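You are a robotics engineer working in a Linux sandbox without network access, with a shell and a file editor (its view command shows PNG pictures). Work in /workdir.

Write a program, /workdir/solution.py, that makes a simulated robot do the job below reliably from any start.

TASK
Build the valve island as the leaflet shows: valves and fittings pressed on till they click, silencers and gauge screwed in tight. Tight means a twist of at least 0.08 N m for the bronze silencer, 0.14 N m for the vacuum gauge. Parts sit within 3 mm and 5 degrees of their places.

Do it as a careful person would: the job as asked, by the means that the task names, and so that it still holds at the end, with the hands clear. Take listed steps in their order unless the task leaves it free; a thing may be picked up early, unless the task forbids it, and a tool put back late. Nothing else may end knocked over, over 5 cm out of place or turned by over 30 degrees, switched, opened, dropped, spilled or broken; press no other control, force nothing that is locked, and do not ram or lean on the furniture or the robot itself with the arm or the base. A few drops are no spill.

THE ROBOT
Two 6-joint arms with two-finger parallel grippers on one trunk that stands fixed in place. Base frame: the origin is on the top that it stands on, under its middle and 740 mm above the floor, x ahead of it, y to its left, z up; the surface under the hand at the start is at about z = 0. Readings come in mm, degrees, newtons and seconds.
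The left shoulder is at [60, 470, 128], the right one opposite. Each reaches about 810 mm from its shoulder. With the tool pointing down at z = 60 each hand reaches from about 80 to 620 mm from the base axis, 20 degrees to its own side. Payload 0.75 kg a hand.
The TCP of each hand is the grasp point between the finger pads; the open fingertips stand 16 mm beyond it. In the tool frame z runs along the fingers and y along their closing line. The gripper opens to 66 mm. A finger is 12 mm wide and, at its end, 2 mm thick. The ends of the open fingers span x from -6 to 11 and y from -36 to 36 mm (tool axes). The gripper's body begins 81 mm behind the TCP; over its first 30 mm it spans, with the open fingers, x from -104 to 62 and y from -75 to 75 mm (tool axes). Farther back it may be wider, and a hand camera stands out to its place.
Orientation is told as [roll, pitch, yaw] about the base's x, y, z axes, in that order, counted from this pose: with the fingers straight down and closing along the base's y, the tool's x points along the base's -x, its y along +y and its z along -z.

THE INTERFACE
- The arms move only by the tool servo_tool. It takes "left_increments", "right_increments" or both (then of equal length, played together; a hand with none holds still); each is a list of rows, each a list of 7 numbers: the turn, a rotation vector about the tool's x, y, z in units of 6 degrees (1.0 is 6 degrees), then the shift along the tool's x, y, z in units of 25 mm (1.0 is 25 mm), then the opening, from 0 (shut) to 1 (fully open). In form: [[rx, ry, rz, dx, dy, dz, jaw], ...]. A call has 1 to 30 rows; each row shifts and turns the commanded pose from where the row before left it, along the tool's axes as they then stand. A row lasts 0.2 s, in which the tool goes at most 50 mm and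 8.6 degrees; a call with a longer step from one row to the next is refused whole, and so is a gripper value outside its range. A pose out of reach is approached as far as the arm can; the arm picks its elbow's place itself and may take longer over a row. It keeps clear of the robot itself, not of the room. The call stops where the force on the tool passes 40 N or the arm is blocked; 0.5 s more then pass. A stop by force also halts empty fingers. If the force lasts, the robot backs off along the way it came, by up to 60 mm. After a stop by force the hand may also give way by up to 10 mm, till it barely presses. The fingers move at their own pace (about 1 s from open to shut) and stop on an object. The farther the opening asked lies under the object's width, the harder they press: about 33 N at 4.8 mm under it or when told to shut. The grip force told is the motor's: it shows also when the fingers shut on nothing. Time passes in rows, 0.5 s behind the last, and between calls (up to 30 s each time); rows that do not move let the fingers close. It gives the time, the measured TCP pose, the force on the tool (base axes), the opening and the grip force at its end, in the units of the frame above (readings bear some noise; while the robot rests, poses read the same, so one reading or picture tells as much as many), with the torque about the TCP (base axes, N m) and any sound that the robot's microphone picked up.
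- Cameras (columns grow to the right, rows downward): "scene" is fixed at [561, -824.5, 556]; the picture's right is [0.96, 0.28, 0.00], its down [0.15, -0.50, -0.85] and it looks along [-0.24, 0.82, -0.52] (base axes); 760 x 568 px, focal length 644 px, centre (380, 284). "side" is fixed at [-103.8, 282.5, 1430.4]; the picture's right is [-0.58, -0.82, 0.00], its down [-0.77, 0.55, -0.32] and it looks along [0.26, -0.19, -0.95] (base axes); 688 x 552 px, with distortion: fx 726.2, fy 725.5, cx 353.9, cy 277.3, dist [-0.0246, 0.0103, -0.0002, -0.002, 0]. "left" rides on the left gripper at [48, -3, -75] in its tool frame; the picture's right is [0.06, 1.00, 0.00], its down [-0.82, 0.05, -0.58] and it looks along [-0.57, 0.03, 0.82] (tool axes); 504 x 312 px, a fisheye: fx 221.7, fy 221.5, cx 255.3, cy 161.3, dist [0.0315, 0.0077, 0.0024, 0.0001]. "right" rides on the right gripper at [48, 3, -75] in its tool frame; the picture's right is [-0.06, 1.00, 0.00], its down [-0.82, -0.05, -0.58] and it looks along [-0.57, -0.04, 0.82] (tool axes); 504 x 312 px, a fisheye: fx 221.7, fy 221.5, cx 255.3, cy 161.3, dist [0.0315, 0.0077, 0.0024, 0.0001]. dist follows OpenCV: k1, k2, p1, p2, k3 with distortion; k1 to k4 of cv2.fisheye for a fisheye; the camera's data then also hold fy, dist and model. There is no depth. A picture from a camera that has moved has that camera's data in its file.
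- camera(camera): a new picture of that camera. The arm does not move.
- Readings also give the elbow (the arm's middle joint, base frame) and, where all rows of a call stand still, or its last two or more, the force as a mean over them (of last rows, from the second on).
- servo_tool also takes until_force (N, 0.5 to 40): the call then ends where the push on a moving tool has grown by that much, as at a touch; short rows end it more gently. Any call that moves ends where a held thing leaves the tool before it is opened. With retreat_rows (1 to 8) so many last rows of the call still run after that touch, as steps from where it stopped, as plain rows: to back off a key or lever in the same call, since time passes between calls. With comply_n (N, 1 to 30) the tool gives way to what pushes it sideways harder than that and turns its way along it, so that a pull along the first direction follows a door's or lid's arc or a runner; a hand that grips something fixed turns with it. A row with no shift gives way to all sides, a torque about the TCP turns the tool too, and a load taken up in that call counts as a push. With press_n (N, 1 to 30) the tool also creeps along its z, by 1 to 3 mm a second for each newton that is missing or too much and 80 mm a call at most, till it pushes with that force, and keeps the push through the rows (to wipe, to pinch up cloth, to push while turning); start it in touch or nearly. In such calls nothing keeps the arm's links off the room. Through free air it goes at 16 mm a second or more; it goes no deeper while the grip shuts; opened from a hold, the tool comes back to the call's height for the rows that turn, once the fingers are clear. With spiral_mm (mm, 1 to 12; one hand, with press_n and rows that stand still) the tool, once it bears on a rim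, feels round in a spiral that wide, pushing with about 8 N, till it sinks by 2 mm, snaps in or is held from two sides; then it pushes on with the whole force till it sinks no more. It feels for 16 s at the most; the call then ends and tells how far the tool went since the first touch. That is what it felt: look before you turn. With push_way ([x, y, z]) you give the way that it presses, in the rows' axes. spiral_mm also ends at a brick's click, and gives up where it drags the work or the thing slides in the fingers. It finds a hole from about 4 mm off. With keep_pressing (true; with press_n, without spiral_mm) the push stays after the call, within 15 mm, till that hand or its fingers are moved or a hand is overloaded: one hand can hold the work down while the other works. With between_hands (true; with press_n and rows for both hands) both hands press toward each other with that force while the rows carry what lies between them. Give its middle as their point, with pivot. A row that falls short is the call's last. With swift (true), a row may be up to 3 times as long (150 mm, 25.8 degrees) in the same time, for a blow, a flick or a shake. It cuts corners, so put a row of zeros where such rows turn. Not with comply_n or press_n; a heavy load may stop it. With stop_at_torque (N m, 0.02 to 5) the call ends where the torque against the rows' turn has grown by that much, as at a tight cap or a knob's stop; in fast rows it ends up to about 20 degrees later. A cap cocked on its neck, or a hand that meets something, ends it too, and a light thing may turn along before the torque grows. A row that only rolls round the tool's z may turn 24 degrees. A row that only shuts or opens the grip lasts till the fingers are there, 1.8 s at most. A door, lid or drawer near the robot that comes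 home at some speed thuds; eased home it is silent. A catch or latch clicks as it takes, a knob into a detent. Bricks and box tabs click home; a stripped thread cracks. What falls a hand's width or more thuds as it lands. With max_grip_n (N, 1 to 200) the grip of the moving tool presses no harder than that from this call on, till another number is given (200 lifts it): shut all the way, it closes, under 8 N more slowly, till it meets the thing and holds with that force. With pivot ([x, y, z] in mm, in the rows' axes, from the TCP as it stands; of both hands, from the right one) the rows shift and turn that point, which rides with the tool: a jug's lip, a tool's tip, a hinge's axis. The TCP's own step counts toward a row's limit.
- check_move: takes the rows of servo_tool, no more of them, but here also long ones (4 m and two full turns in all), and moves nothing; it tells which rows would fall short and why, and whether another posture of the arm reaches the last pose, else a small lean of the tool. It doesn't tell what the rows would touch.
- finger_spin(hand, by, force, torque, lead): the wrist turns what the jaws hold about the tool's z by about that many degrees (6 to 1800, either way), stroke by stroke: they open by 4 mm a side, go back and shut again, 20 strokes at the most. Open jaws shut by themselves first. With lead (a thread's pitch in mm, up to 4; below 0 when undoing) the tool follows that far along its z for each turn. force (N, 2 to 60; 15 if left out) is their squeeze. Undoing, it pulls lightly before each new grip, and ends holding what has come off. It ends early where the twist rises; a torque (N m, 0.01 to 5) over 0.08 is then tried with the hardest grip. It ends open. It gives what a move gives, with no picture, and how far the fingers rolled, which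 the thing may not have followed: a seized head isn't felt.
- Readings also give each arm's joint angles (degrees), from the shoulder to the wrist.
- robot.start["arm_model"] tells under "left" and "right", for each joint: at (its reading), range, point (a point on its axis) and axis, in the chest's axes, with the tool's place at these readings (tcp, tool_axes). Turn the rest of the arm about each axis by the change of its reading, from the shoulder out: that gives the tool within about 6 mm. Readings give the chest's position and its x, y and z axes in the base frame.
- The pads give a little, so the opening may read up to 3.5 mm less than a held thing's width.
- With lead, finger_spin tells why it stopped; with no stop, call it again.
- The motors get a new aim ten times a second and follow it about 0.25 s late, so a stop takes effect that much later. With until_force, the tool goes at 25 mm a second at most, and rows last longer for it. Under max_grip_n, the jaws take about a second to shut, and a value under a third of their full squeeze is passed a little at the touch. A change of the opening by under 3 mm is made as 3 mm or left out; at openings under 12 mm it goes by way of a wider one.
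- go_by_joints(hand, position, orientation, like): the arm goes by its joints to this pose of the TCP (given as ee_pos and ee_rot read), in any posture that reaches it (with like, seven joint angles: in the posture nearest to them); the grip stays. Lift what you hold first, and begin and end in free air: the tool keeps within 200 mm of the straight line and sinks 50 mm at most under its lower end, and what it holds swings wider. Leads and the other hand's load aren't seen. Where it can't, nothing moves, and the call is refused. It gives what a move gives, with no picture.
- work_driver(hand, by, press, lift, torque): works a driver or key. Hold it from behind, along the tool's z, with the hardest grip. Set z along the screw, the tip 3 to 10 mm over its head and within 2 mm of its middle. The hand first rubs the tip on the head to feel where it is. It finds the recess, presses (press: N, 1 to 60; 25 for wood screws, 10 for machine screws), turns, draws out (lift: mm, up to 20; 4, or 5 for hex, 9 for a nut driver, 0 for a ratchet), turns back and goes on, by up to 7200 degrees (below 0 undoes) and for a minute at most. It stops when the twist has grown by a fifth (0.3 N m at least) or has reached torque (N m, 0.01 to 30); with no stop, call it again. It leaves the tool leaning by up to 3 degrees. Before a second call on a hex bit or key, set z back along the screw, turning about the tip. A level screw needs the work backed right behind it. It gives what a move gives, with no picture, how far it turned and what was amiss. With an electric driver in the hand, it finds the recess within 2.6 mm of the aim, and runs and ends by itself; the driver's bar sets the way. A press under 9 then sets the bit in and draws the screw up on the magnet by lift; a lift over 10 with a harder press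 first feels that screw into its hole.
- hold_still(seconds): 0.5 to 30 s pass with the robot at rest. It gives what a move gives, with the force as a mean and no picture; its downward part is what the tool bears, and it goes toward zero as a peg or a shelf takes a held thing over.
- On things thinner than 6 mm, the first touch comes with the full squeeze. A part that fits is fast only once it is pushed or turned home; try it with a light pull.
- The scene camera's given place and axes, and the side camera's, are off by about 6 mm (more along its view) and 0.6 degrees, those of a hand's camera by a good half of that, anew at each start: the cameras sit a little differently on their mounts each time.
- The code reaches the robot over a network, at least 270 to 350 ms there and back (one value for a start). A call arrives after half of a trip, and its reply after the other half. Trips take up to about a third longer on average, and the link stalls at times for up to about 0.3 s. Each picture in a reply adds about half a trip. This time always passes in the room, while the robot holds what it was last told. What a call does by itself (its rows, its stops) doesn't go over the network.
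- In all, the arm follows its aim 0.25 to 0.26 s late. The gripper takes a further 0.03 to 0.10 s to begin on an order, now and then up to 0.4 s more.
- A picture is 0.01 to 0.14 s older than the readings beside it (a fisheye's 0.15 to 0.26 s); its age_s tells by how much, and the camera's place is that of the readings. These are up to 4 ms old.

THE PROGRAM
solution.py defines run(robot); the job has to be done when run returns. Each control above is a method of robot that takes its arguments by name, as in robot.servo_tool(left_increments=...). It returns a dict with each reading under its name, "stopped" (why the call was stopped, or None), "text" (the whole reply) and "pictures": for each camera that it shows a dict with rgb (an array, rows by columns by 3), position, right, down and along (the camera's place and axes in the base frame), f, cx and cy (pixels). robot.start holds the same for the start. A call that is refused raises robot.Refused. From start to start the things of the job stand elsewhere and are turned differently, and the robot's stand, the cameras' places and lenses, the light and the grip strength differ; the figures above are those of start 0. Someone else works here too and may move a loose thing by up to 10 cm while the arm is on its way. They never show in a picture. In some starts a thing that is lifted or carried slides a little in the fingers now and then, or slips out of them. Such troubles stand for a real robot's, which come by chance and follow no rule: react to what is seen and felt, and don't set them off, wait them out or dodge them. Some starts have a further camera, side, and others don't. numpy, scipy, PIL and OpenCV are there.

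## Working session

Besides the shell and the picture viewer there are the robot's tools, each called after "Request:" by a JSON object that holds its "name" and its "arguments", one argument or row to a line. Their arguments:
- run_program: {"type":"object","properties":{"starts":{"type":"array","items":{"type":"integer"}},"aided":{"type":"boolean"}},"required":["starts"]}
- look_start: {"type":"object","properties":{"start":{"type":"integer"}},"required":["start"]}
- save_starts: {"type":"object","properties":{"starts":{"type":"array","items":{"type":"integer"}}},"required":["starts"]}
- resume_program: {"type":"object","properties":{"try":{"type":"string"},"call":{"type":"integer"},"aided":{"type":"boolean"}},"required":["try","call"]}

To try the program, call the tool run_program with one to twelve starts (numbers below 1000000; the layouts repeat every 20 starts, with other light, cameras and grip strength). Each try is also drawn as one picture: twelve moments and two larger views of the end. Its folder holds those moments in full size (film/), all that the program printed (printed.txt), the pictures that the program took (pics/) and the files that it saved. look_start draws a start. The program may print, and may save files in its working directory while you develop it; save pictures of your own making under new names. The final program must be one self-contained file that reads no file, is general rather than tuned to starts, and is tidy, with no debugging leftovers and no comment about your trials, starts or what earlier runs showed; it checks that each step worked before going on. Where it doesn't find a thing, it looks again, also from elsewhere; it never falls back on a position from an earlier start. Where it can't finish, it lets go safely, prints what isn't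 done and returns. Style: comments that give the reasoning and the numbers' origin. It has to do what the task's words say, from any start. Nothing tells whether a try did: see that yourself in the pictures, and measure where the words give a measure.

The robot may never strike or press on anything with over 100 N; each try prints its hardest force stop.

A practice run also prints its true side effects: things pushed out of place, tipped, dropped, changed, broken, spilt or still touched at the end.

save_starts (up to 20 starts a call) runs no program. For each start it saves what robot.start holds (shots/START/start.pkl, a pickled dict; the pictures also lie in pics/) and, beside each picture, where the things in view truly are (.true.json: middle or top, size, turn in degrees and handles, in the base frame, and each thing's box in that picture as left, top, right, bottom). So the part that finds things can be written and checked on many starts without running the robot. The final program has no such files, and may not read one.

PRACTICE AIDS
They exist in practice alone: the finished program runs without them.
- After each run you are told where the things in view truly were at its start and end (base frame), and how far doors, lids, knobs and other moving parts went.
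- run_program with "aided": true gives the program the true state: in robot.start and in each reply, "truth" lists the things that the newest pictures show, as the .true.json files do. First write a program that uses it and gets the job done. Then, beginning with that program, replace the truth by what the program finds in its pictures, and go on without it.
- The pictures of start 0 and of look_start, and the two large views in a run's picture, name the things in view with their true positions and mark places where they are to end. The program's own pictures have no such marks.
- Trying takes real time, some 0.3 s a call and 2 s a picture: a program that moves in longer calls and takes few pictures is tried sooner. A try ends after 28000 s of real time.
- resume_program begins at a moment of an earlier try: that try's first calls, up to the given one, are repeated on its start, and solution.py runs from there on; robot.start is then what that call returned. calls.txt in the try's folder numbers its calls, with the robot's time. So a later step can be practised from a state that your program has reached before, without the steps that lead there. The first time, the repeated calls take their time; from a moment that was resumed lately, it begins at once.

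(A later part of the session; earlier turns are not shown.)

```bash
cd /workdir && cat src/c_model.py src/d_view.py
```

```text
# ---------------------------------------------------------------- shapes

class Solid:
    """A convex prism along z, with the colour that it has in pictures. A round one shows no upright creases."""

    def __init__(self, outline, low, high, colour, is_round=False):
        self.outline, self.low, self.high = np.array(outline, float), low, high
        self.flat = high - low < 0.1        # a mere mark on a face: it looks up, or down if it lies at or under z = 0
        self.colour, self.is_round = colour, is_round
        along = unit(np.roll(self.outline, -1, 0) - self.outline)
        sides = np.c_[along[:, 1], -along[:, 0], np.zeros(len(along))]
        self.normals = np.vstack([sides, [0, 0, 1], [0, 0, -1]])
        self.depths = np.r_[(sides[:, :2] * self.outline).sum(1), high, -low]
        self.corners = np.array([(x, y, z) for z in (low, high) for x, y in self.outline])

    def edge_samples(self, spacing):
        """Rows of: point, tangent, the normals of the two faces that meet there, and whether it is a crease."""
        rows, count = [], len(self.outline)
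        for i, corner in enumerate(self.outline):
            following = self.outline[(i + 1) % count]
            edges = [((*corner, self.high), (*following, self.high), count, True),
                     ((*corner, self.low), (*following, self.low), count + 1, True),
                     ((*corner, self.low), (*corner, self.high), (i - 1) % count, not self.is_round)]
            for start, end, other, crease in ([edges[self.high <= 0]] if self.flat else edges):
                start, end = np.array(start), np.array(end)
                n = max(1, round(np.linalg.norm(end - start) / spacing))
                rows += [np.r_[start + (end - start) * (k + 0.5) / n, unit(end - start), self.normals[i],
                               self.normals[other], crease] for k in range(n)]
        return np.array(rows)


def box(x0, x1, y0, y1, low, high, colour):
    return Solid([(x0, y0), (x1, y0), (x1, y1), (x0, y1)], low, high, colour)


def rod(radius, low, high, colour, x=0.0, y=0.0, sides=20):
    angles = np.arange(sides) * 2 * np.pi / sides
    return Solid(np.c_[x + radius * np.cos(angles), y + radius * np.sin(angles)], low, high, colour, sides > 8)


def mark(radius, z, x=0.0, y=0.0, colour="hole"):
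    return rod(radius, z - 0.01, z, colour, x, y, 14 if radius < 8 else 32)


def rounded_plate(half_x, half_y, radius, thickness, colour):
    angles = np.radians([90 * quarter + step for quarter in range(4) for step in (0, 30, 60, 90)])
    middles = np.repeat([(1, 1), (-1, 1), (-1, -1), (1, -1)], 4, 0) * [half_x - radius, half_y - radius]
    return Solid(middles + radius * np.c_[np.cos(angles), np.sin(angles)], 0, thickness, colour, True)


class Shape:
    """Solids in one frame, with points on their edges to be found in pictures."""

    def __init__(self, solids, spacing=1.5):
        self.solids = solids
        samples = [s.edge_samples(max(spacing, np.ptp(s.outline, axis=0).max() / 50)) for s in solids]
        self.owner = np.concatenate([np.full(len(rows), i) for i, rows in enumerate(samples)])
        rows = np.vstack(samples)
        self.points, self.tangents, self.face_a, self.face_b = (rows[:, i:i + 3] for i in (0, 3, 6, 9))
        self.crease = rows[:, 12] > 0
        self.flat = np.array([s.flat for s in solids])[self.owner]

    def inside(self, points, margin):
        """For each solid, which points lie within margin of it."""
        return np.array([(points @ s.normals.T - s.depths).max(1) < margin for s in self.solids])

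    def patches(self, count):
        """About count like patches of the surface: their middles, normals, colours and area."""
        random, found = np.random.default_rng(0), []
        bodies = [s for s in self.solids if not s.flat]
        for solid in bodies:
            hull = ConvexHull(solid.corners)
            corners = solid.corners[hull.simplices]
            areas = np.linalg.norm(np.cross(corners[:, 1] - corners[:, 0], corners[:, 2] - corners[:, 0]), axis=1)
            pick = random.choice(len(areas), int(hull.area), p=areas / areas.sum())     # one to a square millimetre
            points = (random.dirichlet([1, 1, 1], len(pick))[..., None] * corners[pick]).sum(1)
            normals, colours = hull.equations[pick, :3], np.full(len(pick), solid.colour, object)
            for other, covered in zip(self.solids, self.inside(points + 0.1 * normals, 0.0) | self.inside(points, 0.02)
                                      & np.array([[s.flat] for s in self.solids])):
                colours[covered] = other.colour if other.flat else None
            found += [row for row in zip(points, normals, colours) if row[2]]
        points, normals, colours = (np.array(column) for column in zip(*found))
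        chosen, apart = [], np.full(len(points), np.inf)
        while len(chosen) < count:
            chosen.append(apart.argmax())
            apart = np.minimum(apart, np.linalg.norm(points + 2 * normals - (points + 2 * normals)[chosen[-1]], axis=1))
        nearest = np.linalg.norm((points + 2 * normals)[:, None] - (points + 2 * normals)[chosen], axis=2).argmin(1)
        return points[chosen], normals[chosen], colours[chosen], np.bincount(nearest, minlength=count)

    def hides(self, points, eye, owner=None):
        """Which points lie behind one of the solids (other than their own) as seen from eye."""
        hidden = np.zeros(len(points), bool)
        for i, solid in enumerate(self.solids):
            if not solid.flat:
                rate = (eye - points) @ solid.normals.T + 1e-9
                cross = (solid.depths - 0.15 - points @ solid.normals.T) / rate
                inside = (np.where(rate < 0, cross, 0).max(1).clip(0) < np.where(rate > 0, cross, 1).min(1).clip(None, 1))
                hidden |= inside if owner is None else inside & (owner != i)
        return hidden

    def seen_from(self, eye):
        """The indices of the edge points that show from eye, and whether each lies on its solid's outline."""
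        a, b = (((eye - self.points) * face).sum(1) > 0 for face in (self.face_a, self.face_b))
        shown = np.flatnonzero(np.where(self.flat, b, (a != b) | (a & b & self.crease)))
        shown = shown[~self.hides(self.points[shown], eye, self.owner[shown])]
        return shown, (a != b)[shown] | self.flat[shown]


# The manifold block, measured in pictures from all sides. Its x runs along it toward the robot's right, its y away
# from the robot, and z = 0 is the bench.
BLOCK_TOP = 35.0
STATIONS = (-66.0, -22.0, 22.0, 66.0)
FITTING_ROW, THICK_ROW, THIN_ROW = -36.0, 2.0, 34.0
SILENCER_PORTS, GAUGE_PORT = ((-122.0, 28.0), (-122.0, -28.0)), (122.0, 0.0)
BLOCK = Shape([box(-159.4, 159.4, -64.7, 64.7, 2.8, 7.3, "plate"), box(-145, 145, -55, 55, 7.3, BLOCK_TOP, "metal")]
              + [rod(4.15, BLOCK_TOP, 48.8, "brass", x, THICK_ROW, 14) for x in STATIONS]
              + [rod(2.8, BLOCK_TOP, 48.8, "brass", x, THIN_ROW, 12) for x in STATIONS]
              + [mark(4.3, BLOCK_TOP, x, FITTING_ROW) for x in STATIONS]
              + [mark(5.1, BLOCK_TOP, x, y) for x, y in (*SILENCER_PORTS, GAUGE_PORT)], 2.0)

# The parts, measured in close views. Each has z up as it is fitted, and its origin in the face that it is seated on.
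SEAL = Shape([rounded_plate(12, 28, 4.4, 3.7, "seal")] + [mark(5.15, z, 0, y) for y in (-16, 16) for z in (0, 3.7)])
VALVE = Shape([box(-10.8, 10.8, -27.9, 27.9, 0, 30, "white"), box(-10.5, 10.5, 2.8, 27.6, 30, 53.5, "black"),
               rod(3.4, 30, 32.3, "blue", 0, -16, 10), mark(5.8, 0, 0, -16), mark(3.8, 0, 0, 16)])
FITTING = Shape([rod(3.75, -9.3, 0, "brass"), rod(7.9, 0, 17, "metal"), rod(7, 17, 20.8, "blue"), mark(3, 20.8)], 1.2)
SILENCER = Shape([rod(4.3, -7.8, 0, "brass"), rod(11.5, 0, 8, "brass", sides=6), rod(9.5, 8, 37.2, "bronze")])
GAUGE = Shape([rod(4.3, -7.8, 0, "brass"), rod(8.05, 0, 13.8, "brass", sides=6), rod(20.7, 13.8, 34, "black", sides=36),
               mark(18.8, 34, colour="white")])


def tray(radius, bore, places):
    """A kit's tray with its row of sockets, in a frame that is turned like the block's."""
    return Shape([box(-119.5, 119.5, -129.5, 129.5, 0, 8, "tray")]
                 + [solid for x in places for solid in (rod(radius, 8, 21.5, "tray", x, -50), mark(bore, 21.5, x, -50))], 3.0)


TRAYS = {"left": tray(8, 4.6, (-84, -28, 28, 84)), "right": tray(9.3, 5.6, (-75, -10, 70))}


def slabs(*sections):
    """The corners of a body that is given by rectangles (z, x0, x1, y0, y1)."""
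    return np.array([(x, y, z) for z, x0, x1, y0, y1 in sections for x in (x0, x1) for y in (y0, y1)], float)


def skin(corners, spacing):
    """Points about spacing apart all over the convex hull of some corners."""
    points = [corners]
    for a, b, c in corners[ConvexHull(corners).simplices]:
        n = int(2 * max(np.linalg.norm(b - a), np.linalg.norm(c - a), np.linalg.norm(c - b)) / spacing) + 1
        i, j = np.tril_indices(n + 1)
        points.append(a + np.outer(n - i, b - a) / n + np.outer(j, c - a) / n)
    points = np.vstack(points)
    return np.vstack([corners, points[np.unique(np.round(points / spacing), axis=0, return_index=True)[1]]])


# The gripper in the tool's frame, measured with the hand cameras. A finger's y counts from half the opening; the
# fingers are wedges that meet at their tips.
FINGER = [slabs((15.5, -1.7, 8.6, 0, 2), (-20, -15, 15.5, 3.7, 19), (-37, -21.5, 18.5, 5.4, 26)),
          slabs((-37, -21.5, 19, 5.4, 26), (-43, -23.5, 25.5, 6, 28.5), (-50, -25, 27, 6.7, 28.5), (-58, -25, 23, 7.5, 29)),
          slabs((-57, -25, 19, 7.5, 29), (-80, -25, 19, 7.5, 40))]
FINGER_EDGES = (((7.0, 0.08, 15.2), (-0.2, 0.08, 15.4), 8), ((-2.6, 0.33, 13.0), (-24.1, 6.3, -45.5), 24),
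                ((8.5, 2.95, 13.1), (15.15, 17.75, -20.5), 20))       # from, to, number of points
HAND = [slabs((-78, -33, 27, -73, 73), (-105, -33, 27, -73, 73)),                                   # rail
        slabs((-68, 52, 54, -12, 12), (-80, 27, 63, -12, 12), (-93, 27, 50, -12, 12)),              # camera
        slabs((-94, -105, -103, -22, 22), (-116, -115, -35, -22, 22), (-136, -80, -35, -22, 22)),   # bracket
        slabs((-100, -42, 20, -25, 25), (-140, -42, 42, -42, 42), (-228, -36, 36, -36, 36))]        # wrist
FINGER_SKIN = np.vstack([skin(corners, spacing) for corners, spacing in zip(FINGER, (4, 6, 8))])
HAND_SKIN = np.vstack([skin(corners, spacing) for corners, spacing in zip(HAND, (10, 8, 10, 18))])


def both_fingers(points, gap):
    return [(points + [0, gap / 2, 0]) * [1, side, 1] for side in (-1, 1)]


# ---------------------------------------------------------------- pictures

def sample(image, pixels):
    """The image at pixels of any shape, interpolated."""
    flat = np.asarray(pixels, np.float32).reshape(-1, 2)
    padded = np.pad(flat, ((0, -len(flat) % 1024 + (0 if len(flat) else 1024)), (0, 0))).reshape(-1, 1024, 2)
    values = cv2.remap(image, padded, None, cv2.INTER_LINEAR, borderMode=cv2.BORDER_REPLICATE)
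    return values.reshape(-1, *image.shape[2:])[:len(flat)].reshape(*np.shape(pixels)[:-1], *image.shape[2:])


class View:
    """A hand camera's picture with the pose that it was taken from."""

    def __init__(self, picture, arm):
        self.arm, self.q, self.gap = arm, arm.q.copy(), arm.gap
        self.rgb = picture["rgb"]
        self.focal, self.centre = np.array([picture["f"], picture["fy"]]), np.array([picture["cx"], picture["cy"]])
        self.dist = picture["dist"]
        self.image = cv2.GaussianBlur(self.rgb.astype(np.float32), (0, 0), 0.7)
        self.update()

    def update(self):
        """Works out the camera's pose, and where the fingers show, from the arm's newest calibration."""
        self.tool = forward(self.arm.side, self.q + self.arm.offset)
        self.camera, self.layers = self.tool @ self.arm.mount, None
        rows, columns = np.indices(self.rgb.shape[:2])
        # The fisheye's image circle fades out beyond 246 px.
        self.inside = np.hypot(columns - self.centre[0], rows - self.centre[1]) < 246
        self.inside[[0, 1, -2, -1]] = False
        fingers = np.zeros(self.rgb.shape[:2], np.uint8)
        for part in FINGER:
            for corners in both_fingers(part, self.gap):
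                self.paint(fingers, apply(self.tool, corners), 1)
        self.free = (self.inside & (cv2.dilate(fingers, np.ones((5, 5))) == 0)).astype(np.float32)

    def paint(self, canvas, corners, value):
        """Fills in where a convex body shows."""
        local = apply(inverse(self.camera), corners)
        local[:, 2] = np.maximum(local[:, 2], 2)
        rim = local[cv2.convexHull(np.float32(local[:, :2] / local[:, 2:]), returnPoints=False)[:, 0]]
        rim = rim[:, None] + (np.roll(rim, -1, 0) - rim)[:, None] * np.arange(0, 1, 0.125)[:, None]
        cv2.fillPoly(canvas, [np.int32(self.pixels(rim.reshape(-1, 3)) * 8)], value, shift=3)

    def bend(self, angle):
        square = angle * angle
        return 1 + square * (self.dist[0] + square * (self.dist[1] + square * (self.dist[2] + square * self.dist[3])))

    def pixels(self, points):
        """Where points given in the camera's frame show."""
        radius = np.hypot(points[..., 0], points[..., 1]) + 1e-9
        angle = np.arctan2(radius, points[..., 2])
        return points[..., :2] * (angle * self.bend(np.minimum(angle, 1.4)) / radius)[..., None] * self.focal + self.centre

    def project(self, points):
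        return self.pixels(apply(inverse(self.camera), points))

    def rays(self, pixels):
        """The directions in the base frame that pixels look along."""
        flat = (np.asarray(pixels, float) - self.centre) / self.focal
        radius = np.linalg.norm(flat, axis=-1) + 1e-9
        angle = radius
        for _ in range(6):
            angle = radius / self.bend(angle)
        rays = np.concatenate([flat * (np.sin(angle) / radius)[..., None], np.cos(angle)[..., None]], -1)
        return rays @ self.camera[:3, :3].T

    def is_free(self, pixels):
        return sample(self.free, pixels) > 0.99

    def outline(self, shape, pose, blockers=()):
        """The shape's edge points that can be seen: their indices, pixels and unit normals in the picture."""
        local = inverse(self.camera) @ pose
        shown, outer = shape.seen_from(inverse(local)[:3, 3])
        points = shape.points[shown]
        pixels = self.pixels(apply(local, points))
        along = unit(self.pixels(apply(local, points + 0.5 * shape.tangents[shown])) - pixels)
        keep = self.is_free(pixels)
        for other, other_pose in blockers:
            keep &= ~other.hides(apply(inverse(other_pose) @ pose, points), apply(inverse(other_pose), self.camera[:3, 3]))
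        return shown[keep], pixels[keep], np.c_[-along[:, 1], along[:, 0]][keep], outer[keep]

    def find_edges(self, pixels, normals, reach):
        """For each pixel the offset of the likeliest edge along its normal, and a weight from the edge's strength."""
        steps = np.arange(-reach - 1, reach + 1.01, 0.5)
        line = pixels[:, None] + steps[:, None] * normals[:, None]
        across = np.c_[-normals[:, 1], normals[:, 0]][:, None]
        colours = sum(sample(self.image, line + k * across) for k in (-1, 0, 1)) / 3
        # Grain grows with the root of the brightness, so edges are weighed against that.
        slope = np.linalg.norm(colours[:, 2:] - colours[:, :-2], axis=2) * 10 / np.sqrt(colours.mean(2)[:, 1:-1] + 20)
        before, here, after = slope[:, :-2], slope[:, 1:-1], slope[:, 2:]
        steps = steps[2:-2]
        merit = np.where((here >= after) & (here > before), np.minimum(here, 25 + 0.1 * here), 0)
        merit *= np.exp(-0.5 * (steps / (0.7 * reach)) ** 2)
        best = merit.argmax(1)
        a, b, c = (values[np.arange(len(pixels)), best] for values in (before, here, after))
        offset = steps[best] + 0.5 * np.clip(0.5 * (a - c) / np.minimum(a - 2 * b + c, -1e-6), -1, 1)
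        return offset, np.where(merit.max(1) > 0, np.clip((b - 3) / 12, 0, 1), 0)


def fit_edges(views, shape, pose, spread, reaches=(6, 4, 3, 2, 1.5), about=np.eye(4), blockers=(), prior=None):
    """Moves a shape till its edges lie on those of the pictures.

    spread is how far the pose may stray from prior (or from where it starts), along and round the axes of about,
    which is a pose in the shape's frame. Returns the pose, the share of the edge points that were found within a
    pixel, and the pose's covariance.
    """
    back = inverse(about)
    pose, prior = pose @ about, (pose if prior is None else prior) @ about
    stiffness = np.diag(2 / np.array(spread, float) ** 2)
    for reach in reaches:
        found = []
        for view in views:
            shown, pixels, normals, _ = view.outline(shape, pose @ back, blockers)
            if len(shown) >= 8:
                offset, weight = view.find_edges(pixels, normals, reach)
                found.append((view, apply(back, shape.points[shown]), normals, (pixels * normals).sum(1) + offset, weight))
        if not found:
            return pose @ back, 0.0, np.eye(6) * 1e4

        def misses(pose):
            return np.concatenate([goal - (view.project(apply(pose, points)) * normals).sum(1)
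                                   for view, points, normals, goal, _ in found])

        weight = np.concatenate([entry[4] for entry in found])
        miss = misses(pose)
        slopes = np.stack([(miss - misses(pose @ nudge)) / 0.01 for nudge in NUDGES], 1)
        for _ in range(3):
            trust = weight / (1 + (miss / (0.25 * reach + 0.1)) ** 2)
            pose = pose @ from_vector(np.linalg.solve(
                slopes.T @ (slopes * trust[:, None]) + stiffness,
                slopes.T @ (trust * miss) - stiffness @ to_vector(inverse(prior) @ pose)))
            miss = misses(pose)
    # Edges are found to 0.3 px, but neighbouring points err alike, so each counts as if it erred by a whole pixel.
    return (pose @ back, float((weight * (np.abs(miss) < 1)).mean()),
            np.linalg.inv(slopes.T @ (slopes * trust[:, None]) + 1e-4 * np.eye(6)))


NUDGES = [from_vector(0.01 * row) for row in np.eye(6)]


def aim_roughly(view, shape, pose, degrees):
    """Tries all small turns of the camera, and returns the shape's pose for the one that suits its edges best."""
    slope_x, slope_y = (cv2.Sobel(view.image, -1, *order) / 8 for order in ((1, 0), (0, 1)))
    level = np.sqrt(view.image.mean(2) + 20) / 10
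    maps = np.stack([cv2.GaussianBlur(np.minimum(np.linalg.norm(slope_x * np.cos(a) + slope_y * np.sin(a), axis=2) / level, 12)
                                      * view.free, (0, 0), 1.5) for a in np.arange(8) * np.pi / 8])
    maps -= 0.6 * maps.mean(0)      # clutter has edges every way, and so scores little
    shown, pixels, normals, _ = view.outline(shape, pose)
    way = np.round(np.arctan2(normals[:, 1], normals[:, 0]) / np.pi * 8).astype(int) % 8
    points = apply(inverse(view.camera) @ pose, shape.points[shown])
    flow = [view.pixels(apply(turn(1), points)) - pixels for turn in (rot_x, rot_y, rot_z)]
    pans = np.stack(np.meshgrid(*[np.arange(-degrees, degrees + 0.01, 0.4)] * 2), -1).reshape(-1, 2)
    best_score, best = -np.inf, None
    for roll in np.arange(-0.7 * degrees, 0.7 * degrees + 0.01, 1.4):
        moved = pixels + roll * flow[2] + pans[:, :1, None] * flow[0] + pans[:, 1:, None] * flow[1] + 0.5
        scores = maps[way, moved[..., 1].clip(0, maps.shape[1] - 1).astype(int),
                      moved[..., 0].clip(0, maps.shape[2] - 1).astype(int)].sum(1)
        if scores.max() > best_score:
            best_score, best = scores.max(), np.r_[0, 0, 0, pans[scores.argmax()], roll]
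    return view.camera @ from_vector(best) @ inverse(view.camera) @ pose


def find_mount(views):
    """The camera's pose in the tool's frame, from where the fingers' dark edges show in an arm's pictures."""
    told = views[0].arm.told_mount
    points = np.vstack([np.linspace(start, end, count) for start, end, count in FINGER_EDGES])
    ahead = points + np.vstack([np.tile(unit(np.subtract(end, start)), (count, 1)) for start, end, count in FINGER_EDGES])
    outward = np.tile(np.repeat([-1, -1, 1], [count for _, _, count in FINGER_EDGES]), 2) * np.repeat([1, -1], len(points))

    def edges(view, x):
        here, there = (view.pixels(apply(inverse(told @ from_vector(x)), np.vstack(both_fingers(p, view.gap))))
                       for p in (points, ahead))
        return here, unit(there - here)[:, ::-1] * [-1, 1] * outward[:, None]

    def contrast(x):
        pairs = [(view, *edges(view, x)) for view in views[:3]]
        return sum(np.minimum(sample(view.image, pixels + 2 * normals) - sample(view.image, pixels - 2 * normals), 40).sum()
                   for view, pixels, normals in pairs)

    grid = [np.r_[dx, dy, dz, 0, 0, 0] for dx in np.arange(-6, 7) for dy in np.arange(-6, 7, 1.5) for dz in (-4, 0, 4)]
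    x = max(grid, key=contrast)
    for reach in (6, 4, 3, 2, 1.5):
        found = []
        for view in views:
            pixels, normals = edges(view, x)
            offset, weight = view.find_edges(pixels, normals, reach)
            found.append((view, normals, (pixels * normals).sum(1) + offset, weight * (pixels[:, 1] < 305)))
        x = least_squares(lambda x: np.concatenate(
            [weight * (goal - (edges(view, x)[0] * normals).sum(1)) for view, normals, goal, weight in found]
            + [x / [20, 20, 20, 0.4, 0.4, 0.4]]), x, loss="cauchy", f_scale=0.2 * reach, xtol=1e-4).x
    return told @ from_vector(x)


def calibrate(arms, sightings, block):
    """Finds each arm's joint offsets and camera mount, and the block's place, from sightings of the block.

    A sighting is a view, the block's pose in its camera's frame and that pose's covariance. The block lies level on
    the bench, which ties all to the base frame. Returns the block's pose and each sighting's miss in standard
    deviations.
    """
    def unpack(x):
        return ({arm: (x[12 * i:12 * i + 6], arm.told_mount @ from_vector(x[12 * i + 6:12 * i + 12]))
                 for i, arm in enumerate(arms)}, shift(x[-3], x[-2]) @ rot_z(x[-1]))

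    # On top of a sighting's own error comes that of the readings, some 0.3 mm and 0.06 degrees at the block.
    scales = [np.linalg.inv(np.linalg.cholesky(covariance + np.diag([0.3] * 3 + [0.06] * 3) ** 2))
              for _, _, covariance in sightings]

    def misses(x):
        state, place = unpack(x)
        return np.array([scale @ to_vector(inverse(forward(view.arm.side, view.q + state[view.arm][0])
                                                   @ state[view.arm][1] @ seen) @ place)
                         for (view, seen, _), scale in zip(sightings, scales)])

    def finger_misses(x):
        state, _ = unpack(x)
        return np.concatenate([to_vector(shift(*-FINGERTIP) @ state[arm][1] @ inverse(arm.finger_mount) @ shift(*FINGERTIP))
                               / [0.3, 0.15, 0.5, 0.3, 0.6, 0.3] for arm in arms])

    spread = np.tile([1.5, 1, 1, 3, 3, 3, 4, 4, 4, 0.35, 0.35, 0.35], len(arms))
    start = np.concatenate([np.r_[arm.offset, to_vector(inverse(arm.told_mount) @ arm.mount)] for arm in arms]
                           + [block[:2, 3], [heading(block[:3, 0])]])
    x = least_squares(lambda x: np.r_[misses(x).ravel(), finger_misses(x), x[:-3] / spread], start, loss="soft_l1",
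                      f_scale=2.0, xtol=1e-5, ftol=1e-4).x
    state, place = unpack(x)
    for arm in arms:
        arm.offset, arm.mount = state[arm]
    return place, np.sqrt((misses(x) ** 2).mean(1))


def camera_at(arm, target, distance, bearing, dip, roll=0.0):
    """The tool pose whose camera looks at target from distance, toward a bearing and dip degrees below level.

    With no roll the camera is on the near side of the fingers.
    """
    along = (rot_z(bearing) @ rot_y(dip))[:3, 0]
    right = rot_z(bearing)[:3, 1]
    camera = make_pose(np.array([right, np.cross(along, right), along]).T, np.asarray(target) - distance * along)
    return camera @ rot_z(roll) @ inverse(arm.mount)
```

```bash
cd /workdir && cat src/e_room.py src/f_find.py src/g_kind.py
```

```text
# ---------------------------------------------------------------- keeping clear

def within_range(q):
    """Whether joint angles keep 4 degrees from the limits, and the arm off its stretched and its wrist's dead pose."""
    with np.errstate(invalid="ignore"):
        return (((q > JOINT_LOW + 4) & (q < JOINT_HIGH - 4)).all(-1) & (q[..., 2] > 27) & (q[..., 2] < 152) & (q[..., 4] > 12)
                & (np.abs(q[..., 3]) < 130))


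def opening(width, grade):
    """How far to open for a part; the more room there is, the wider."""
    return min(FULL_GAP, width + 3 + 3 * grade)


class Room:
    """All that stands on the bench as a map of heights. What is clear at one height is then clear above it, too."""

    CELL, CORNER, CELLS = 2.0, np.array([-200.0, -1000.0]), (520, 1000)
    # Margins (mm): of the fingers sideways and downward, then of the rest of the hand.
    GRADES = ((2, 0.4, 4, 3), (4, 0.5, 6, 6), (6, 0.5, 10, 10))
    HOVER, UNDER_WAY = (10, 6, 10, 10), (14, 18, 20, 20)

    def __init__(self, bodies):
        self.heights, self.grown = np.zeros(self.CELLS, np.float32), {}
        for corners in bodies:
            cells = (corners[:, :2] - self.CORNER) / self.CELL
            first = np.clip(np.floor(cells.min(0)), 0, np.array(self.CELLS) - 1).astype(int)
            covered = np.zeros(np.clip(np.ceil(cells.max(0)) + 1, 1, self.CELLS).astype(int) - first, np.uint8)
            cv2.fillConvexPoly(covered, cv2.convexHull(np.int32((cells - first)[:, ::-1] * 8)), 1, shift=3)
            i, j = (np.argwhere(covered) + first).T
            roofs = ConvexHull(corners, qhull_options="QJ").equations
            roofs = np.unique(roofs[roofs[:, 2] > 0.3].round(4), axis=0)
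            tops = -((np.c_[i, j] * self.CELL + self.CORNER) @ roofs[:, :2].T + roofs[:, 3]) / roofs[:, 2]
            self.heights[i, j] = np.maximum(self.heights[i, j], tops.min(1, initial=corners[:, 2].max()))

    def height(self, points, margin=0):
        """The greatest height within margin of each point."""
        if margin not in self.grown:
            reach = np.arange(-int(margin / self.CELL), int(margin / self.CELL) + 1) * self.CELL
            self.grown[margin] = cv2.dilate(self.heights, np.uint8(np.hypot(reach, reach[:, None]) < margin + 0.9))
        i, j = (np.clip((points[..., k] - self.CORNER[k]) / self.CELL + 0.5, 0, self.CELLS[k] - 1).astype(int) for k in (0, 1))
        return self.grown[margin][i, j]

    def headroom(self, tools, points, margin):
        """For each pose, how far points that ride with it stay above all within margin of them."""
        found = []
        for part in np.array_split(np.float32(tools).reshape(-1, 4, 4), np.size(tools) // 4000 + 1):
            placed = np.float32(points) @ part[:, :3, :3].transpose(0, 2, 1) + part[:, None, :3, 3]
            found.append((placed[..., 2] - self.height(placed, margin)).min(1))
        return np.concatenate(found)

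    def spare(self, tools, gap, margins, load=None):
        """For each tool pose, how far the hand (and the points of its load) could sink and still keep the margins."""
        fingers = np.vstack(both_fingers(FINGER_SKIN, gap) + ([] if load is None else [load]))
        return np.minimum(self.headroom(tools, HAND_SKIN, margins[2]) - margins[3],
                          self.headroom(tools, fingers, margins[0]) - margins[1])

    def clear(self, tools, gap, margins, load=None):
        return self.spare(tools, gap, margins, load) > 0

    def grade(self, tools, width):
        """For each tool pose the best grade of clearance (0 for none) that it keeps while it closes on a width."""
        grades = np.where(self.clear(tools, width, self.GRADES[0]), 0, -1)
        for number, margins in enumerate(self.GRADES):
            left = np.flatnonzero(grades == number)
            grades[left] += self.clear(tools[left], opening(width, number + 1), margins)
        return grades.clip(0)

    def route(self, arm, goal, load=None):
        """Joint angles to pass on the way to goal. The shoulder lifts the hand as far as is needed, at either end."""
        def is_clear(start, end, margins):
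            count = int(np.abs((end - start) * [1, 1, 1, 0.5, 0.5, 0.3]).max() / 1.5) + 2
            tools = np.array([forward(arm.side, q + arm.offset) for q in np.linspace(start, end, count)])
            return self.clear(tools, arm.gap, margins, load).all()

        lifts = (0, 4, 8, 13, 20, 30, 45)
        raised = [{lift: q - [0, lift, 0, 0, 0, 0] for lift in lifts} for q in (arm.q, goal)]
        for first, last in sorted(((a, b) for a in lifts for b in lifts), key=lambda pair: sum(pair) + 0.1 * max(pair)):
            if is_clear(raised[0][first], raised[1][last], self.UNDER_WAY):
                return [raised[0][first]] * (first > 0) + [raised[1][last]] * (last > 0) + [goal]
        raise Trouble("no free way")

    def travel(self, arm, goal, load=None, rest=1):
        if not arm.swing(self.route(arm, goal, load), rest=rest):
            raise Trouble("the arm was stopped on its way")

    def viewpoints(self, arm, target, count, distances, taken=()):
        """Joint angles from which the hand's camera sees target from well spread sides, with little travel.

        The target is to show just above the fingertips, some 12 to 22 degrees over the picture's middle.
        """
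        random, tries = np.random.default_rng(len(taken)), 500
        outward = heading(np.asarray(target) - shoulder_of(arm.side))
        turns = (Rotation.from_euler("z", outward, degrees=True)
                 * Rotation.from_rotvec(random.normal(0, [16, 22, 0], (tries, 3)), degrees=True)
                 * Rotation.from_euler("z", random.uniform(-130, 130, (tries, 1)), degrees=True))
        tools = np.tile(FINGERS_DOWN, (tries, 1, 1))
        tools[:, :3, :3] = turns.as_matrix() @ FINGERS_DOWN[:3, :3]
        cameras = tools @ arm.mount
        rays = unit(np.c_[random.uniform(-0.35, 0.35, tries), random.uniform(-0.4, -0.2, tries), np.ones(tries)])
        rays = (cameras[:, :3, :3] @ rays[..., None])[..., 0]
        sights = rays * random.uniform(*distances, (tries, 1))
        tools[:, :3, 3] = target - sights - cameras[:, :3, 3]
        q = arm.joints_for(tools)
        line = target - sights[:, None] * np.linspace(0.25, 1, 20)[:, None]
        good = within_range(q) & (np.abs(q[:, 3]) < 70) & (line[..., 2] > self.height(line, 4)).all(1)
        good[good] = self.clear(tools[good], FULL_GAP, self.UNDER_WAY)
        q, rays, chosen = q[good], rays[good], []
        seen, at = [unit(target - view.camera[:3, 3]) for view in taken], arm.q
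        for _ in range(min(count, len(q))):
            novelty = np.linalg.norm(rays[:, None] - seen, axis=2).min(1).clip(0, 0.8) if seen else -rays[:, 2]
            best = (novelty - np.abs(q - at).max(1) / 400).argmax()
            seen, at = seen + [rays[best]], q[best]
            chosen.append(at)
        return chosen


# ---------------------------------------------------------------- finding things by colour and outline

# Each material's mean and spread, measured against the trays' grey so that a camera's cast and gain drop out:
# warmth (blue to orange), tint (red to green), brightness (all as logarithms) and speckle.
COLOURS = {
    "tray": ((0.00, 0.00, 0.0, 0.09), (0.025, 0.015, 0.35, 0.06)),
    "wood": ((0.40, 0.00, 0.0, 0.10), (0.06, 0.02, 0.35, 0.06)),
    "white": ((0.11, -0.015, 0.2, 0.11), (0.04, 0.015, 0.5, 0.07)),
    "black": ((0.08, -0.015, -1.1, 0.14), (0.09, 0.04, 0.35, 0.08)),
    "bronze": ((0.32, -0.015, -0.3, 0.32), (0.08, 0.025, 0.4, 0.05)),
    "brass": ((0.71, 0.20, -0.5, 0.24), (0.15, 0.07, 0.45, 0.12)),
    "seal": ((0.95, -0.36, -0.45, 0.12), (0.15, 0.07, 0.3, 0.09)),
    "blue": ((-0.48, -0.12, -0.9, 0.23), (0.14, 0.06, 0.45, 0.09)),
    "tote": ((-0.13, 0.00, -0.9, 0.10), (0.06, 0.03, 0.45, 0.07)),
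}
LAYERS = list(COLOURS) + ["metal", "hole"]


def tones(view):
    logs = np.log(view.image + 6)
    grey = np.log(view.rgb.astype(np.float32).mean(2) + 6)
    speckle = cv2.medianBlur(np.abs(cv2.GaussianBlur(grey, (0, 0), 0.7) - cv2.GaussianBlur(grey, (0, 0), 2)), 5)
    mix = np.float32([[0.617, -0.787, 0], [0.170, 1.404, 1], [-0.787, -0.617, 0]])
    return np.dstack([logs @ mix, np.sqrt(speckle)])


def tray_grey(views):
    """The trays' tone in one camera. The bench's wood is the commonest warm tone, and the trays are 0.4 colder."""
    values = np.vstack([tones(view)[::3, ::3][view.free[::3, ::3] > 0] for view in views])
    mode = np.array([0.4, 0.0, 0.0])
    for widths in ((0.12, 0.08, 0.05, 0.04), (0.04, 0.03, 0.02, 0.02)):
        for width in widths:
            weight = np.exp(-0.5 * ((values[:, :2] - mode[:2]) ** 2).sum(1) / width ** 2)
            mode = weight @ values[:, :3] / (weight.sum() + 1e-9)
        found, mode = mode, mode - [0.4, 0, 0]
    return np.r_[found, 0]


def materials(view):
    """For each of LAYERS a picture of the evidence for it, from -1 to 1; it is 0 where nothing can be seen."""
    if view.layers is None:
        values = tones(view) - np.float32(view.arm.grey)
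        odds = np.array([(1 + (((values - np.float32(mean)) / np.float32(spread)) ** 2).sum(2) / 8) ** -6 / np.prod(spread)
                         for mean, spread in COLOURS.values()])
        chances = dict(zip(COLOURS, odds / (odds.sum(0) + 1)))
        # Bare metal mirrors what is round it, so its colour tells little; a hole's tells nothing.
        chances["metal"] = 0.5 + 0.3 * (chances["white"] + chances["bronze"]) - 0.2 * (chances["tray"] + chances["wood"])
        chances["hole"] = np.full_like(chances["metal"], 0.5)
        view.layers = np.array([(2 * cv2.GaussianBlur(chances[name], (0, 0), 0.8) - 1) * view.free for name in LAYERS],
                               np.float16)
    return view.layers


def colour_match(kind, poses, views):
    """For each pose, how well the pictures have the part's colours where it would show: from -1 to 1."""
    points, normals, layers, areas = kind.patches
    total = 0
    for view in views:
        local = np.float32(inverse(view.camera) @ poses)
        placed = points @ local[:, :3, :3].transpose(0, 2, 1) + local[:, None, :3, 3]
        shown = np.maximum(0, -(unit(placed) * (normals @ local[:, :3, :3].transpose(0, 2, 1))).sum(2)) * areas
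        pixels = (view.pixels(placed) + 0.5).astype(int)
        evidence = materials(view)
        total += (shown * evidence[layers, pixels[..., 1].clip(0, evidence.shape[1] - 1),
                                   pixels[..., 0].clip(0, evidence.shape[2] - 1)]).sum(1)
    return total / len(views) / (areas.sum() / 4)       # on average a body shows a quarter of its surface's area


def locate(kind, guess, views, spread, about):
    """A part's pose, with its share of edges and its colour match. spread and about tell how it may differ from guess.

    The best of many random poses climb to where the colours fit, and the edges decide among them.
    """
    random, back = np.random.default_rng(0), inverse(about)

    def jostle(poses, spread):
        steps = random.normal(0, spread, (len(poses), 6))
        moves = np.tile(np.eye(4), (len(poses), 1, 1))
        moves[:, :3, :3], moves[:, :3, 3] = Rotation.from_rotvec(steps[:, 3:], degrees=True).as_matrix(), steps[:, :3]
        return poses @ about @ moves @ back

    poses = jostle(np.tile(guess, (1500, 1, 1)), spread)
    poses = poses[np.argsort(-colour_match(kind, poses, views))[:12]]
    for stage in range(8):
        tried = jostle(np.repeat(poses, 24, 0), np.minimum(spread, [3.5] * 3 + [17] * 3) * 0.75 ** stage).reshape(-1, 24, 4, 4)
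        tried[:, 0] = poses
        scores = colour_match(kind, tried.reshape(-1, 4, 4), views).reshape(-1, 24)
        poses = tried[np.arange(len(poses)), scores.argmax(1)][np.argsort(-scores.max(1))[:12 - stage]]
    fits = []
    for pose in poses:
        if all(kind.apart(pose, other) > 3 for other, _ in fits):
            fits.append(max((fit_edges(views, kind.shape, pose @ rot_z(spin), np.minimum(spread, [3] * 3 + [9] * 3),
                                       (5, 4, 3, 2, 1.5), rot_z(-spin) @ about)[:2] for spin in kind.spins),
                            key=lambda fit: fit[1]))
    return max(((pose, share, colour_match(kind, pose[None], views)[0]) for pose, share in fits),
               key=lambda fit: fit[1] + 0.5 * fit[2])


def search(kind, near, views, spread=4.0):
    """As locate, for a part that may be turned any way and whose middle is near a point."""
    return locate(kind, shift(*near) @ shift(*-kind.middle), views, [spread] * 3 + [120] * 3, shift(*kind.middle))


def track(kind, guess, views, spread, about):
    """A part's pose and share of edges, if it is still within spread of guess; else a wider search is made."""
    pose, share, _ = fit_edges(views, kind.shape, guess, spread, about=about)
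    if share < 0.6:
        other, other_share, _ = locate(kind, guess, views, 3 * np.array(spread), about)
        print("      track wide", round(share, 2), round(other_share, 2), kind.apart(pose, other))  #DBG
        if other_share > share + 0.08:
            return other, other_share
    return pose, share


# ---------------------------------------------------------------- the kinds of parts

def grip(point, closing, lean, depth):
    """The tool's pose in a part's frame when the fingertips reach depth beyond a point.

    The fingers close at closing degrees from the part's y and lean from its z by lean degrees, about their closing line.
    """
    return shift(*point) @ rot_z(closing) @ rot_y(lean) @ FINGERS_DOWN @ shift(*-FINGERTIP) @ shift(z=depth)


class Kind:
    """What is known of a kind of part.

    holds are rows of: point, closing, width, leans and depths (see grip). seats are its places on the block, and
    travel is how far the pegs or the port guide it there. rests are the poses in which it lies or stands on the bench.
    """

    def __init__(self, name, shape, holds, seats, travel, rests, is_round=False, twins=(np.eye(4),), spins=(0,)):
        self.name, self.shape, self.travel, self.rests, self.is_round = name, shape, travel, rests, is_round
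        self.seats = [shift(*seat) for seat in seats]
        self.twins, self.spins = np.array(twins), spins       # turns that leave it as it was; those that a hexagon needs
        self.corners = np.vstack([solid.corners for solid in shape.solids])
        self.middle = (self.corners.min(0) + self.corners.max(0)) / 2
        self.skin = np.vstack([skin(solid.corners, 4) for solid in shape.solids if not solid.flat])
        points, normals, colours, areas = shape.patches(100)
        self.patches = np.float32(points), np.float32(normals), np.array([LAYERS.index(c) for c in colours]), np.float32(areas)
        rows = [(grip(point, closing + half_turn, lean, depth), width, depth - point[2] * (not depth))
                for point, closing, width, leans, depths in holds for half_turn in ((0,) if is_round else (0, 180))
                for lean in leans for depth in depths]
        self.grips, self.widths, self.depths = (np.array(column) for column in zip(*rows))

    def tidy(self, pose):
        """The same placing of the part, told so that a seal's z points up and a round part's y lies level."""
        if self.is_round:
            return pose @ rot_z(np.degrees(np.arctan2(pose[2, 1], pose[2, 0])))
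        return max((pose @ twin for twin in self.twins), key=lambda twin: round(twin[2, 2], 3))

    def apart(self, pose, other):
        """How far (mm) the part's ends lie apart in two poses."""
        ends = self.corners * [0, 0, 1] if self.is_round else self.corners
        return min(np.linalg.norm(apply(pose @ twin, ends) - apply(other, ends), axis=1).max() for twin in self.twins)


LEANS = np.arange(-140, 141, 10)
SEAL_MIDDLE = shift(z=1.85)
# A seal is so thin that its grips count from the lower corner of the 10.3 mm wide fingertips.
SEALS = Kind("valve seal", SEAL,
             [((0, 0, low + 5.15 * abs(np.sin(np.radians(lean)))), closing, width, [lean], [0]) for low in (0.9, -1.5)
              for closing, width in ((90, 24), (0, 56)) for lean in range(-50, 51, 10)],
             [(x, 18, BLOCK_TOP) for x in STATIONS], 15, [np.eye(4)],
             twins=[SEAL_MIDDLE @ rot_z(a) @ rot_y(b) @ inverse(SEAL_MIDDLE) for a in (0, 180) for b in (0, 180)])
VALVES = Kind("solenoid valve", VALVE,
              [((0, 0, 20), 0, 56, LEANS, (3, 7)), ((0, 6, 22), 90, 22, LEANS, (3, 7))],
              [(x, 18, BLOCK_TOP + 4) for x in STATIONS], 11,
              [np.eye(4), shift(z=11) @ rot_y(90), shift(z=11) @ rot_y(-90)])
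FITTINGS = Kind("push-in fitting", FITTING, [((0, 0, 10), 0, 16, LEANS, (2, 4))],
                [(x, FITTING_ROW, BLOCK_TOP) for x in STATIONS], 10, [shift(z=8) @ rot_y(90)], True)
SILENCERS = Kind("bronze silencer", SILENCER, [((0, 0, 24), 0, 19, LEANS, (3, 5))],
                 [(x, y, BLOCK_TOP) for x, y in SILENCER_PORTS], 8, [shift(z=10) @ rot_y(90)], True, spins=(0, 20, 40))
GAUGES = Kind("vacuum gauge", GAUGE, [((0, 0, 24), 0, 42, LEANS, (3, 6))],
              [(*GAUGE_PORT, BLOCK_TOP)], 8, [shift(z=21) @ rot_y(90)], True, spins=(0, 30))
KINDS = (SEALS, VALVES, FITTINGS, SILENCERS, GAUGES)        # in the leaflet's order
```

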